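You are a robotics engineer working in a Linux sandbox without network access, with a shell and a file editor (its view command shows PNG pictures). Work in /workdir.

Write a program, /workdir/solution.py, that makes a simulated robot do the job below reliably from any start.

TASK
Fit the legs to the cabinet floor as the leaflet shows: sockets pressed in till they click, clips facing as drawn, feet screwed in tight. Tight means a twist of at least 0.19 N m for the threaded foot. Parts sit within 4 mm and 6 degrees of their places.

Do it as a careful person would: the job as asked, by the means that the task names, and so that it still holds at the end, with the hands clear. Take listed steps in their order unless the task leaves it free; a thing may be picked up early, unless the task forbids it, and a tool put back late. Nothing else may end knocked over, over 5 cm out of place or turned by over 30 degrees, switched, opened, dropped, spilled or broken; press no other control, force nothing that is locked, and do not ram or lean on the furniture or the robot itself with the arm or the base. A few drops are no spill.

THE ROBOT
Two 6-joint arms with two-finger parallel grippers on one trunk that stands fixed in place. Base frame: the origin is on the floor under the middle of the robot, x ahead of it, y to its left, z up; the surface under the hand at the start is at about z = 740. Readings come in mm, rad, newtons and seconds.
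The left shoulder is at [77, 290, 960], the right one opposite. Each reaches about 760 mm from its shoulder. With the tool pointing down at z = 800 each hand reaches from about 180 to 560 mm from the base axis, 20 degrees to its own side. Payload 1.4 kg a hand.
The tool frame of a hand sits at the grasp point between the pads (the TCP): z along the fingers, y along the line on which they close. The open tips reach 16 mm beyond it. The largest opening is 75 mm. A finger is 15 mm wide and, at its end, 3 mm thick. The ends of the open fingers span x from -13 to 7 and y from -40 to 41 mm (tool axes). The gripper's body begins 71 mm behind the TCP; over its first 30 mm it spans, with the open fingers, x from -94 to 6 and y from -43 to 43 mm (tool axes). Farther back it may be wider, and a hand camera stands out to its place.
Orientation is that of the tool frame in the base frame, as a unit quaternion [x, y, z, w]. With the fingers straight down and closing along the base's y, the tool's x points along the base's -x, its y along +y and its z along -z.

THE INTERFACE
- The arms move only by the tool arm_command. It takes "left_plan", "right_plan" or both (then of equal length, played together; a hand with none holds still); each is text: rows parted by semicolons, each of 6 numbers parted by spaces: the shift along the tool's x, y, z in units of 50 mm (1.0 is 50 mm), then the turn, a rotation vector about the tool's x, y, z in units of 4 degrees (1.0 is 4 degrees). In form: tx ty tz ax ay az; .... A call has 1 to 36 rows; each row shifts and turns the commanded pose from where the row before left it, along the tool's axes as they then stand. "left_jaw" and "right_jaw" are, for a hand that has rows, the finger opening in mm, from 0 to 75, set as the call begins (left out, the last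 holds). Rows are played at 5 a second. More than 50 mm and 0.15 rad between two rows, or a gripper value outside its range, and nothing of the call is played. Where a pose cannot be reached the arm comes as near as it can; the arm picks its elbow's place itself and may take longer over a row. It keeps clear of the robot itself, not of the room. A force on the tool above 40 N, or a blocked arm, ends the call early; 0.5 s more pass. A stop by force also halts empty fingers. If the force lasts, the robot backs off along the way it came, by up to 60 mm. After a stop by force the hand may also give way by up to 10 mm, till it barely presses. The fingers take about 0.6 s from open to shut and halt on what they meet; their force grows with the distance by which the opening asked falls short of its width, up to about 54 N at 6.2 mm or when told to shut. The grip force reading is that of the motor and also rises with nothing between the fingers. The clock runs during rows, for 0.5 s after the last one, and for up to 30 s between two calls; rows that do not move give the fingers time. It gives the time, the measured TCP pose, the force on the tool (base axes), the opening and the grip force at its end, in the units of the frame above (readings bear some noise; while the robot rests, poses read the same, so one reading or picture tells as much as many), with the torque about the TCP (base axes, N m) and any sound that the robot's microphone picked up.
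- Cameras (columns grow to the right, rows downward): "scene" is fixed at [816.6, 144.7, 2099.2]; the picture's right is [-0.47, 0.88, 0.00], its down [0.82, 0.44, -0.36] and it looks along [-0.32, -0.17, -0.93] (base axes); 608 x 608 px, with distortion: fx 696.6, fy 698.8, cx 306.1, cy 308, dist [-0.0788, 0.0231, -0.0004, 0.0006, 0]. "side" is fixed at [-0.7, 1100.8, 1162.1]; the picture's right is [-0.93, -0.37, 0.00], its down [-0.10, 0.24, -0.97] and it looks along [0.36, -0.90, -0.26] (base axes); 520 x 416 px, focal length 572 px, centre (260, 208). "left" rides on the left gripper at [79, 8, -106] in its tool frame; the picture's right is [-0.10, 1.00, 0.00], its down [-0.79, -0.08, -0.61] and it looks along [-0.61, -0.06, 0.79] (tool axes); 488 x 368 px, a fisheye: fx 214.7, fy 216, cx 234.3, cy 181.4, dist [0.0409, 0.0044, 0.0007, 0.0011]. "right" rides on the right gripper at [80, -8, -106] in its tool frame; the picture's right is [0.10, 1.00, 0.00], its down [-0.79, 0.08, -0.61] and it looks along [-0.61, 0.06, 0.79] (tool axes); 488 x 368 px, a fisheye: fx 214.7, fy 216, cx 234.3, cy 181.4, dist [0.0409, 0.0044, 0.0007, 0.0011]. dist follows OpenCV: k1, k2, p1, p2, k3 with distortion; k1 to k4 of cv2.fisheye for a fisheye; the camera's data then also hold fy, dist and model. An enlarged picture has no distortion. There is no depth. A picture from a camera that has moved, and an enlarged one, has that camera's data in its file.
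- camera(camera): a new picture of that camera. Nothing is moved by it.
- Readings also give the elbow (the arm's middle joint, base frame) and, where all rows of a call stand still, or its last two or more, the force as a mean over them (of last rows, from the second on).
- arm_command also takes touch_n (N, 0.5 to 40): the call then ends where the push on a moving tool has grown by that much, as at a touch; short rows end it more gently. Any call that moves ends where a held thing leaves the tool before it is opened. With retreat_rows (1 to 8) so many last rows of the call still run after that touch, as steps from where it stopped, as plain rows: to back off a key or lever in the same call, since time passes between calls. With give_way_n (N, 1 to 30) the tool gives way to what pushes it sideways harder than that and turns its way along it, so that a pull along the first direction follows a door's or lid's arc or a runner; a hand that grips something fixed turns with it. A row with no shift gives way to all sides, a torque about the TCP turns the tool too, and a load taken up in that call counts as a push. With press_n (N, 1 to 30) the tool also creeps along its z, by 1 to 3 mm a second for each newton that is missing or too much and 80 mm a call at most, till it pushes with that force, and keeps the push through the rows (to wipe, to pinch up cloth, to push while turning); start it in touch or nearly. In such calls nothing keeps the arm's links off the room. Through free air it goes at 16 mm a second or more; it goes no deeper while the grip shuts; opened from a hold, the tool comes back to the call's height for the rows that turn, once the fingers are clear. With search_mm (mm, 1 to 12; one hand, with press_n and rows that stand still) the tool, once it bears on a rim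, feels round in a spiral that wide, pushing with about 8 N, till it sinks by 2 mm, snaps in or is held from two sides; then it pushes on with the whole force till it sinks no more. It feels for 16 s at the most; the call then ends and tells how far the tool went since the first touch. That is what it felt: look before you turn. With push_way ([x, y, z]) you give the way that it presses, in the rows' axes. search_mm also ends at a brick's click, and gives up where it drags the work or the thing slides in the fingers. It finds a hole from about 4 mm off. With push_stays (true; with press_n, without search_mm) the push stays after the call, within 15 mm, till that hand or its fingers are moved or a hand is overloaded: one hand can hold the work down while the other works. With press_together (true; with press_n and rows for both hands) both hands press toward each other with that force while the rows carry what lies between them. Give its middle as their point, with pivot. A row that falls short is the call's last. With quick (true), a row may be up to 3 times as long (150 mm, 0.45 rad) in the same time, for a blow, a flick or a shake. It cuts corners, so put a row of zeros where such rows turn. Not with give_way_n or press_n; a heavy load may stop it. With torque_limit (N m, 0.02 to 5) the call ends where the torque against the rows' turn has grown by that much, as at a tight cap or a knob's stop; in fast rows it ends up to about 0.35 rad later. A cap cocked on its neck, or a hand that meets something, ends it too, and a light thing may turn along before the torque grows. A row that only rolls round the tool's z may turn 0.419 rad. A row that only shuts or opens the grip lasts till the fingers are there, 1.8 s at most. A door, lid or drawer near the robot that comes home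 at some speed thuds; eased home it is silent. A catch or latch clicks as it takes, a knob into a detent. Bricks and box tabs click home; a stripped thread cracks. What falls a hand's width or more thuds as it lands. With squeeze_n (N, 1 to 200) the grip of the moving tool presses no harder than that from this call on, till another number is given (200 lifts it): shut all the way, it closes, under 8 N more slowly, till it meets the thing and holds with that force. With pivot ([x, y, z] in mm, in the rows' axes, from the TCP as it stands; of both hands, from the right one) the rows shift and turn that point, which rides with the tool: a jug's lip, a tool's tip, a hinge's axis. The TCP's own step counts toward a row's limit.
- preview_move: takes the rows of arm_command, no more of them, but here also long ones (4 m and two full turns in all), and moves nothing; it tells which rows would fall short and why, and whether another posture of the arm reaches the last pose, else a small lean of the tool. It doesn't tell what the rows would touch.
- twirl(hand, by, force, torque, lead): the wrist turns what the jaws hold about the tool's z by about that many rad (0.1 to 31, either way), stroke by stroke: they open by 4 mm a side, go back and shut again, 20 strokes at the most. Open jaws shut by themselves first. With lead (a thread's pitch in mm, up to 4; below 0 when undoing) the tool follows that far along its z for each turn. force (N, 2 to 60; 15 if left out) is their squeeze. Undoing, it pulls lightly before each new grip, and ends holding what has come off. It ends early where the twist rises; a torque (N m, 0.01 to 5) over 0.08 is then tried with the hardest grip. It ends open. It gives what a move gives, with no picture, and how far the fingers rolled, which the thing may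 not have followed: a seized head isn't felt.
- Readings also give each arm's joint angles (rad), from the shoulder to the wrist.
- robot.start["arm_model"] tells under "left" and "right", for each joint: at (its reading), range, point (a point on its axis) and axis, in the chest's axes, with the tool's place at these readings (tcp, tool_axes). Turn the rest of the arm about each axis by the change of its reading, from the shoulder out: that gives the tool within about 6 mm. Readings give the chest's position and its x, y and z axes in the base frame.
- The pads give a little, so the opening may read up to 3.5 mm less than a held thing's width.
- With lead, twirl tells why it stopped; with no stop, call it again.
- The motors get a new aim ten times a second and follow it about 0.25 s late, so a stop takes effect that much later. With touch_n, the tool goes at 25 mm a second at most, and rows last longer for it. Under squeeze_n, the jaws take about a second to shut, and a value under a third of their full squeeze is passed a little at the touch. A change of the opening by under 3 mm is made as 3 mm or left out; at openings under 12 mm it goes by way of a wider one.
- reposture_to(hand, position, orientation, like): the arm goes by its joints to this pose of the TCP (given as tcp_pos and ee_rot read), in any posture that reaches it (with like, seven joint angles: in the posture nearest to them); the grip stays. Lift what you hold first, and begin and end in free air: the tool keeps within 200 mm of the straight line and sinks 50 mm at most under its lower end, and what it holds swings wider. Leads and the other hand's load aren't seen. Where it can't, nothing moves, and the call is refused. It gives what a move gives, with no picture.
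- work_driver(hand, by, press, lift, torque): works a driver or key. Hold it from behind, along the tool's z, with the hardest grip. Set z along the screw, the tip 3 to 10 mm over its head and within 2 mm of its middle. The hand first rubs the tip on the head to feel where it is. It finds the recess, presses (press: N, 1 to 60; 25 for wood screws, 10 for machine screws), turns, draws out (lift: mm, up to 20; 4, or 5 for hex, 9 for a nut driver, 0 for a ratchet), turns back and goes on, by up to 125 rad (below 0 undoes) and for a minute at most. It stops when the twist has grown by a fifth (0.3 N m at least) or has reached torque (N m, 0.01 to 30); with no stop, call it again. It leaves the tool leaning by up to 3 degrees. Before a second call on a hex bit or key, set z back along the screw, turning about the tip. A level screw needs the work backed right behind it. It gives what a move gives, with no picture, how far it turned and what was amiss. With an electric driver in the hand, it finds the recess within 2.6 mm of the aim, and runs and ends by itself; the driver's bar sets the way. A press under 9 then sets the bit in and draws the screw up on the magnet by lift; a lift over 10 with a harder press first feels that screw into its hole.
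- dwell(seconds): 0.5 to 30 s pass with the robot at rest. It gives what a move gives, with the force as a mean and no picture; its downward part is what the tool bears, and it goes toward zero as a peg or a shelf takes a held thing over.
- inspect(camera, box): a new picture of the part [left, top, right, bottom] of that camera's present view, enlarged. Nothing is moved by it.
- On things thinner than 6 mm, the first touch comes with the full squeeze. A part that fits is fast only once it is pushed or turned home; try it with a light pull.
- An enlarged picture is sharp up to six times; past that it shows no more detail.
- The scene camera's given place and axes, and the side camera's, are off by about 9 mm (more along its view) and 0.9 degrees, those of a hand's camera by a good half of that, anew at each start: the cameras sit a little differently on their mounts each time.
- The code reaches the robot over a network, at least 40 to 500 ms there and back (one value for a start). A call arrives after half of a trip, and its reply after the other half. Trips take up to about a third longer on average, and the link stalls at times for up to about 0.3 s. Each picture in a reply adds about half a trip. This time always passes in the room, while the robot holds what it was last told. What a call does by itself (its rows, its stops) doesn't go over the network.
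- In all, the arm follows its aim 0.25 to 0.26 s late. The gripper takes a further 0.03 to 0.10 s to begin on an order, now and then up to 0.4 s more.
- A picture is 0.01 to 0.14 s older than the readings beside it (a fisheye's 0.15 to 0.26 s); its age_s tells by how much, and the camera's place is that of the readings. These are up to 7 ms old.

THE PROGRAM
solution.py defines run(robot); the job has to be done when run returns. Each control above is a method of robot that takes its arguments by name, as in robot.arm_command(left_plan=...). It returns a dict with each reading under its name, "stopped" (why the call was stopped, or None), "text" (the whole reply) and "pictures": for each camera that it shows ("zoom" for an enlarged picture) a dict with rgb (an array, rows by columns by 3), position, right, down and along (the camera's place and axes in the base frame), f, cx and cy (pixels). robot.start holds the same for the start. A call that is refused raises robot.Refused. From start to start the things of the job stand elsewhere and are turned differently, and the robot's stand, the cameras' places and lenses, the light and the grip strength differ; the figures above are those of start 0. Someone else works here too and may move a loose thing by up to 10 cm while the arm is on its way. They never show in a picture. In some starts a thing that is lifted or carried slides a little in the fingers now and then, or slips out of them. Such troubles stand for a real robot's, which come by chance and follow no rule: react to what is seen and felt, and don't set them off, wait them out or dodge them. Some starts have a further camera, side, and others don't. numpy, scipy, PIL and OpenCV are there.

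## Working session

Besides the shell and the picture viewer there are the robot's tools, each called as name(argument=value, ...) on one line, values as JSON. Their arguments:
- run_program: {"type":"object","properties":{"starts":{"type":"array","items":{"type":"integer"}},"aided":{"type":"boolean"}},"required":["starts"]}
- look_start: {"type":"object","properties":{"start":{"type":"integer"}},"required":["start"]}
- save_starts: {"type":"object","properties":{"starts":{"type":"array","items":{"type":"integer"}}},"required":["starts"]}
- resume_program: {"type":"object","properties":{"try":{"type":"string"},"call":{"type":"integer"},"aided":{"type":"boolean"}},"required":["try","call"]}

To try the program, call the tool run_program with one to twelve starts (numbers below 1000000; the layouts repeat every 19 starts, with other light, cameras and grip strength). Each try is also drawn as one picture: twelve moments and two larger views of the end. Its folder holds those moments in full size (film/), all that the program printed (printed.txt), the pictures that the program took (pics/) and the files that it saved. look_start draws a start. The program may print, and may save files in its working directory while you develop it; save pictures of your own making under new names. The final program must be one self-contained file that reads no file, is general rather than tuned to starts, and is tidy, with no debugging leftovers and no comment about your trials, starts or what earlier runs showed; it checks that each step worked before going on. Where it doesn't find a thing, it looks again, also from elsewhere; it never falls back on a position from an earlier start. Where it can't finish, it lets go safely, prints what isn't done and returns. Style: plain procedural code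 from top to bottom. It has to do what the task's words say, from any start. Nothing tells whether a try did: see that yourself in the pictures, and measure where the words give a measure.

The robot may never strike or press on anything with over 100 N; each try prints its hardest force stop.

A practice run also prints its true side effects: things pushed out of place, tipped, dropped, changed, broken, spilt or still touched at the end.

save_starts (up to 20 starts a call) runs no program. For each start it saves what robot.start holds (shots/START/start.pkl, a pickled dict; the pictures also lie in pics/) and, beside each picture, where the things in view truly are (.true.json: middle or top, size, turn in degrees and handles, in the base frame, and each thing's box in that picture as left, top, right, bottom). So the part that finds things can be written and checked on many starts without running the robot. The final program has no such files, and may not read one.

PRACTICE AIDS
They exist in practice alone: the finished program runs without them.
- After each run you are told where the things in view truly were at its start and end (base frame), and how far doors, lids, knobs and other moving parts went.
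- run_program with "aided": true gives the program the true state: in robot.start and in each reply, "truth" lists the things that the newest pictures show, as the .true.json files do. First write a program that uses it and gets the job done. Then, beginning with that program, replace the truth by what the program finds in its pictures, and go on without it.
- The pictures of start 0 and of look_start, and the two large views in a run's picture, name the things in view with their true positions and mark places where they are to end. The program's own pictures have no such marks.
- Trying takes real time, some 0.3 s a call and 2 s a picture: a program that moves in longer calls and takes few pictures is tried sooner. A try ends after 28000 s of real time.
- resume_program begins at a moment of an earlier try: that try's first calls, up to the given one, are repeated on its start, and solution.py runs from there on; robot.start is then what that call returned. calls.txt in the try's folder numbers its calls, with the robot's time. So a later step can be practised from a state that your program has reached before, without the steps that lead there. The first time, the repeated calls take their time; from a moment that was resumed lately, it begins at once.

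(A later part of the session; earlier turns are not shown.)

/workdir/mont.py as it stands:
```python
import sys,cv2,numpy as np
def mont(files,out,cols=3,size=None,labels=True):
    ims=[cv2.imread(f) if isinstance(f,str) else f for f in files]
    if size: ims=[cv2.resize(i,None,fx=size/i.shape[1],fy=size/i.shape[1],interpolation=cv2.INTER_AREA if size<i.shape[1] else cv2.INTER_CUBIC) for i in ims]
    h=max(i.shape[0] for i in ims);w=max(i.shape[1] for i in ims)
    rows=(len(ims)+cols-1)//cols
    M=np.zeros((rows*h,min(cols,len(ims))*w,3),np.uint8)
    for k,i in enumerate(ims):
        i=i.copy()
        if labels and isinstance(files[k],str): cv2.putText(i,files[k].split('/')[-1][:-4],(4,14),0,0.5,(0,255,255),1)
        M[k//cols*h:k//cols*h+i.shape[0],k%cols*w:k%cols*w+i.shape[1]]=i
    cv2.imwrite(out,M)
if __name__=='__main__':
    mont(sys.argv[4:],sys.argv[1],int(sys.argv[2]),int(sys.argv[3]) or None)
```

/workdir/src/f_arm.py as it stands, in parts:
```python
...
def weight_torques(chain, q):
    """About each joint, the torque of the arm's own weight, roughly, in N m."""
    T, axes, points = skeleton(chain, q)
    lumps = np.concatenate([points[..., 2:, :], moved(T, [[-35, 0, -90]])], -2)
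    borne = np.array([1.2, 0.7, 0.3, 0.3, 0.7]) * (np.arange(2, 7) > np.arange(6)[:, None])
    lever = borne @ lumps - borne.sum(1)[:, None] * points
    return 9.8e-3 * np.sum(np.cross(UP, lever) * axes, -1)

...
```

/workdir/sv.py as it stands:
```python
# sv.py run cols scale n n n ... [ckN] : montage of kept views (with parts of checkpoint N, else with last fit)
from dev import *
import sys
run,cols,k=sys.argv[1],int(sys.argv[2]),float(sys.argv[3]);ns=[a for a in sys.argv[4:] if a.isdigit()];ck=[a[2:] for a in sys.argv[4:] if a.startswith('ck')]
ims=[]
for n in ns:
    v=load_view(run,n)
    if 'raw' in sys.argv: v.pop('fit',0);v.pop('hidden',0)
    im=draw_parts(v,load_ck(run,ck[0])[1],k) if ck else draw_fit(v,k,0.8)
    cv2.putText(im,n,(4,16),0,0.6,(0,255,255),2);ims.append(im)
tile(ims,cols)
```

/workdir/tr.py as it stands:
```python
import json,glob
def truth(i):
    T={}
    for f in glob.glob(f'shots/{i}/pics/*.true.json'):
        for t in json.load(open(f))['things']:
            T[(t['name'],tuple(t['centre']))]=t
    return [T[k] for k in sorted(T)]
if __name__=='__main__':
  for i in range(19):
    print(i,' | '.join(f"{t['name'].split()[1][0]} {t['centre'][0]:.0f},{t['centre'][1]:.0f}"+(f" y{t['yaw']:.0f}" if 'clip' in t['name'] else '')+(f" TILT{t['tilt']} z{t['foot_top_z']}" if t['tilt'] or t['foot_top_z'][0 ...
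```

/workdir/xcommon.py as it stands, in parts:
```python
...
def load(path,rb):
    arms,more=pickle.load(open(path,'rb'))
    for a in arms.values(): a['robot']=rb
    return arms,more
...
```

```bash
cd /workdir && cat > an25.py <<'E'
from dev import *
np.set_printoptions(precision=0,linewidth=220)
for st in(6,13,14):
    out,chains=pickle.load(open(f'runs/027_start{st}/fr.pkl','rb'))
    A=np.array([o[3] for o in out]);Q=np.array([o[4] for o in out]);n=len(out)//3
    for h in(0,1):
      for pose in range(3):
        a,q=A[pose*n:(pose+1)*n,h],Q[pose*n:(pose+1)*n,h]
        mv=[i for i in range(1,n) if np.abs(a[i]-a[i-1]).max()>1e-6]
        rows=[]
        for j in range(6):
            L={1:[],-1:[]}
            for i in mv:
                s=np.sign(a[i,j]-a[i-1,j])
                if abs(abs(a[i,j]-a[i-1,j])-0.016)<1e-4 and (q[i+1,j]-q[i-1,j])*s>0.002: L[s].append(1e3*s*(a[i,j]-q[i+1,j]))
            rows.append(' '.join('%3.0f±%-2.0f'%(np.mean(L[s]),np.std(L[s])) if L[s] else '  --  ' for s in(1,-1)))
        print(st,'lr'[h],pose,' | '.join(rows),weight_torques(chains[h],q[5])[1:4])
out,chains=pickle.load(open(f'runs/027_start6/fr.pkl','rb'))
A=np.array([o[3] for o in out]);Q=np.array([o[4] for o in out]);n=len(out)//3
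for j in(1,2,3):
    a,q=A[n:2*n,1,j],Q[n:2*n,1,j];print('j',j+1);print(' '.join('%4.0f'%v for v in 1e3*(a-a[0])[:46]));print(' '.join('%4.0f'%v for v in 1e3*(q-a[0])[:46]))
E
python3 an25.py
```

```text
6 l 0   8±2    7±2  |  12±1   14±1  |  14±2   15±2  |  10±3   16±1  |  12±3    8±4  |  11±4   11±2  [ 4.  4. -0.]
6 l 1  10±1    5±2  |  23±2   23±2  |   9±2   18±3  |  11±3   15±1  |  10±2   12±2  |  11±1    7±1  [10.  5.  1.]
6 l 2   7±1    5±1  |  22±1   30±2  |  14±5   17±4  |  14±3   20±6  |  12±4   11±0  |  13±2    6±1  [10.  6.  1.]
6 r 0   7±2    8±1  |  13±3   16±3  |  15±3   16±2  |   8±3   13±3  |   8±3   10±3  |   9±1   10±3  [ 4.  4. -0.]
6 r 1   8±0    5±2  |  21±2   24±1  |  11±3   15±1  |   8±2   18±3  |  12±2   13±2  |   9±2    8±2  [10.  5.  1.]
6 r 2   7±2    7±1  |  23±3   29±1  |  13±4   19±8  |  17±4   17±3  |  11±3   12±3  |   9±1    9±2  [10.  6.  1.]
13 l 0   8±2    7±2  |  13±4   16±2  |  17±2   17±3  |  11±2   15±3  |   9±3    8±3  |  10±5   10±1  [ 4.  5. -0.]
13 l 1   7±1    5±2  |  25±2   22±3  |   9±3   21±4  |  11±2   14±3  |   8±2   11±2  |   9±3    9±1  [10.  5.  1.]
13 l 2   6±1    5±1  |  23±2   28±2  |  14±4   17±5  |  10±5   18±1  |  11±3    9±1  |  11±2   10±1  [10.  6.  1.]
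13 r 0   2±1    7±2  |  13±2   13±3  |  16±3   15±2  |  10±3   15±2  |   8±3    9±3  |   7±2   13±1  [ 4.  4. -0.]
13 r 1   6±1    3±2  |  21±3   25±3  |  15±4   10±3  |   8±3   17±5  |   9±1    8±3  |   9±4    9±1  [10.  5.  1.]
13 r 2   7±1    4±1  |  22±2   31±3  |  14±4   14±8  |  12±7   20±7  |  11±2    8±1  |   9±2    9±2  [10.  6.  1.]
14 l 0   9±2    6±1  |  12±4   15±3  |  16±1   16±1  |   7±2   13±2  |  11±4    8±5  |   9±2   10±2  [ 4.  4. -0.]
14 l 1   8±2    4±2  |  22±2   27±2  |  15±2   17±1  |   6±2   14±2  |  14±2   13±3  |  11±2   10±1  [10.  5.  1.]
14 l 2   7±1    5±2  |  22±3   28±3  |  12±6   17±3  |   9±3   14±4  |  12±3   14±1  |  11±3    9±1  [10.  6.  1.]
14 r 0   7±1    7±1  |  12±1   13±1  |  16±2   17±2  |   9±3   16±3  |  10±4    9±2  |  10±2    6±3  [ 4.  5. -0.]
14 r 1   8±0    6±3  |  22±2   25±4  |  14±4   16±4  |   9±1   18±5  |   9±2   11±2  |   8±1    7±1  [10.  5.  1.]
14 r 2   8±2    7±1  |  25±3   27±2  |  13±2   22±8  |  17±6   17±3  |  10±4   12±3  |  10±1    6±2  [10.  6.  1.]
j 2
   0    0    0   16   16   21   21   20   20   36   36   41   41   41  -70  -70  -86  -86  -91  -91 -110 -110 -126 -126 -126 -131 -131  -20  -20   -4   -4    1    1   20   20   20   36   36   41   41  -70  -70  -86  -86  -91  -91
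 -27  -26  -26   -3   -3   -0   -1    1    1   14   15   14   15   15  -45  -46  -64  -64  -65  -67  -83  -83 -101 -101 -102 -102 -111  -43  -41  -26  -23  -23  -22   -4   -4   -3   11   11   17   18  -48  -49  -62  -62  -68  -70
j 3
   0    0    0  -16  -16  -21  -21  -20  -20  -36  -36  -41  -41  -41   70   70   86   86   91   91   20   20    4    4    4   -1   -1   70   70   86   86   91   91  110  110  110  126  126  131  131  110  110  126  126  131  131
  23   22   21    1    0   -3   -3   -9   -8  -22  -23  -23  -24  -24   50   57   74   73   76   77   32   27   20   19   19    7    7   64   65   70   71   81   81   98  101  101  117  119  121  121  117  118  117  117  120  122
j 4
   0    0    0  -16  -16  -21  -21   70   70   86   86   91   91   91  110  110  126  126  131  131  110  110  126  126  126  131  131   20   20    4    4   -1   -1   70   70   70   86   86   91   91  110  110  126  126  131  131
  16   14   14    5    4   -3   -5   57   60   77   78   78   79   79  101  101  114  115  122  123  121  121  122  122  122  127  129   42   30   24   24   15   13   56   60   60   75   75   82   86  100  103  117  120  120  120
```

```bash
cd /workdir
awk '{n=substr($1,2)+0} n>=411&&n<=415' runs/026_start13/log.txt | cut -c1-170; ls runs/026_start13/ck*| tr '\n' ' '; python3 sv.py 026_start13 2 2 413 415 ck410 2>&1 | tail -1
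```

```text
#413 t914 c24   look 89/89 (2.3 1.7 -0.9 | -0.2 -0.3 -0.2) (0.7 0.8 -0.1 | -0.2 0.0 -0.1)
#413 t914 c24   refit (-5.5 -0.1 0.1 | -0.0 0.0 -0.0) 0.28
#413 t914 c24    truth refit tube [ 109. -262.  804.] est-truth [-5.6 -0.2  0.6] tilt 0/0.0 yaw -90.0 [752.0, 857.0]
#415 t916 c24   look 86/87 (0.3 -1.9 -1.7 | -0.4 -0.5 0.1) (-0.7 -0.8 -0.3 | -0.0 -0.2 0.1)
#415 t916 c25   refit (-0.3 0.6 0.1 | 0.0 0.0 -0.0) 0.19
#415 t916 c25 SETBACK a tube isn't seen where it was
runs/026_start13/ck156.pkl runs/026_start13/ck209.pkl runs/026_start13/ck273.pkl runs/026_start13/ck349.pkl runs/026_start13/ck379.pkl runs/026_start13/ck410.pkl runs/026_start13/ck43.pkl runs/026_start13/ck445.pkl runs/026_start13/ck479.pkl runs/026_start13/ck513.pkl runs/026_start13/ck536.pkl runs/026_start13/ck72.pkl 
```

View /workdir/v/m.png

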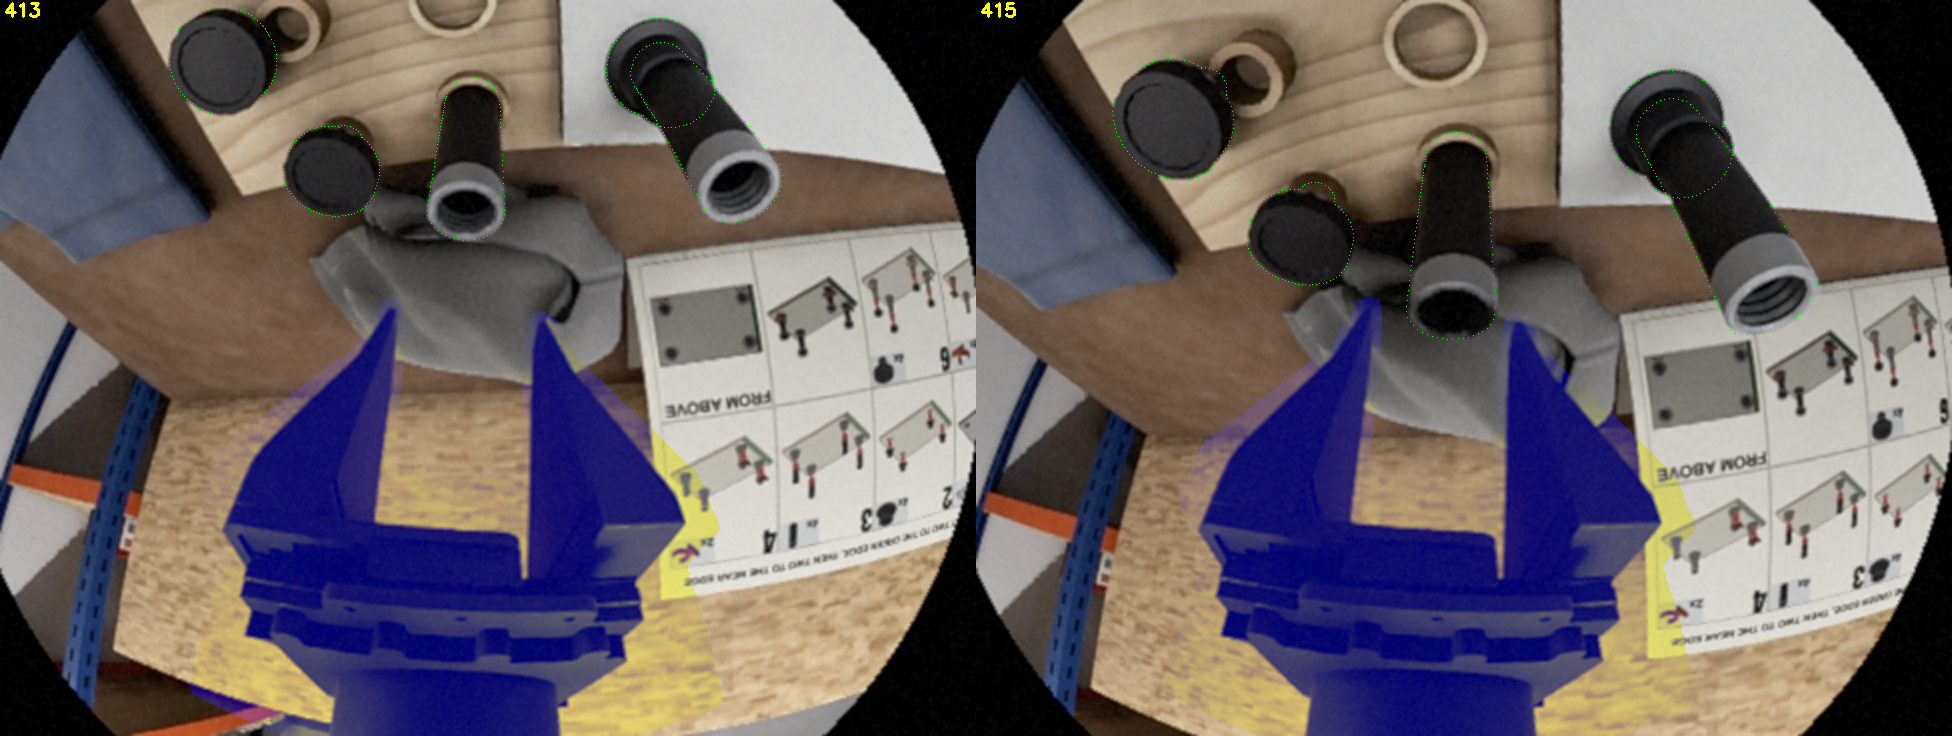

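```bash
cd /workdir && ls && wc -l src/*.py && cat build.py && cat dev.json
```

```text
an1.py
an10.py
an11.py
an12.py
an13.py
an14.py
an15.py
an16.py
an17.py
an18.py
an19.py
an2.py
an20.py
an21.py
an22.py
an23.py
an24.py
an25.py
an3.py
an4.py
an5.py
an6.py
an7.py
an8.py
an9.py
build.py
cal.pkl
dev.json
dev.py
exp_common.py
kv.py
mont.py
old_locate.py
pics
runs
shots
solution.py
src
src_old_ctx2
src_old_ctx3
src_old_ctx4
start0
sv.py
t1.py
t2.py
t3.py
t4.py
t5.py
t6.py
tr.py
v
x1.py
x10.py
x2.py
x3.py
x4.py
x5.py
x6.py
x7.py
x8.py
x9.py
xcommon.py
run 025 (start 14): first 4 sockets OK with k_travel,l_survey,m_handle,n_screw,y_run,z_dev; dev.json {until,resume}; log in runs/*/log.txt
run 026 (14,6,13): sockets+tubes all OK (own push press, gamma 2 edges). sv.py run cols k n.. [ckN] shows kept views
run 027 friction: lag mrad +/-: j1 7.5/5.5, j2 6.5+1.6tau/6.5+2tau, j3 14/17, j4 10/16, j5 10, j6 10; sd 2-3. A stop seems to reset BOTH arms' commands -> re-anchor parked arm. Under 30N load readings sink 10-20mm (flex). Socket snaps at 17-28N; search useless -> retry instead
   96 src/a_kin.py
   56 src/b_cam.py
   25 src/b_dev.py
  128 src/c_fit.py
   94 src/d_shapes.py
   49 src/e_locate.py
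   80 src/f_arm.py
   82 src/g_move.py
   59 src/h_look.py
  156 src/i_find.py
  191 src/j_plan.py
   52 src/k_travel.py
   68 src/l_survey.py
  191 src/m_handle.py
   76 src/n_screw.py
   77 src/y_run.py
   38 src/z_dev.py
 1518 total
import sys,glob
# build.py exp.py  -> dev solution with experiment ; build.py -> dev solution ; build.py final -> stripped
arg=sys.argv[1] if len(sys.argv)>1 else ''
fs=sorted(glob.glob('/workdir/src/[a-w]_*.py'))+([arg] if arg.endswith('.py') else sorted(glob.glob('/workdir/src/[x-z]_*.py')))
if arg.endswith('.py'): fs.insert(-1,'/workdir/xcommon.py')
s=''.join(open(f).read() for f in fs if not(arg=='final' and '_dev' in f))
if arg=='final': s=''.join(l for l in s.splitlines(True) if '#DEV' not in l)
compile(s,'solution.py','exec')
open('/workdir/solution.py','w').write(s);print(len(s.splitlines()),'lines')
{"until":8}
```

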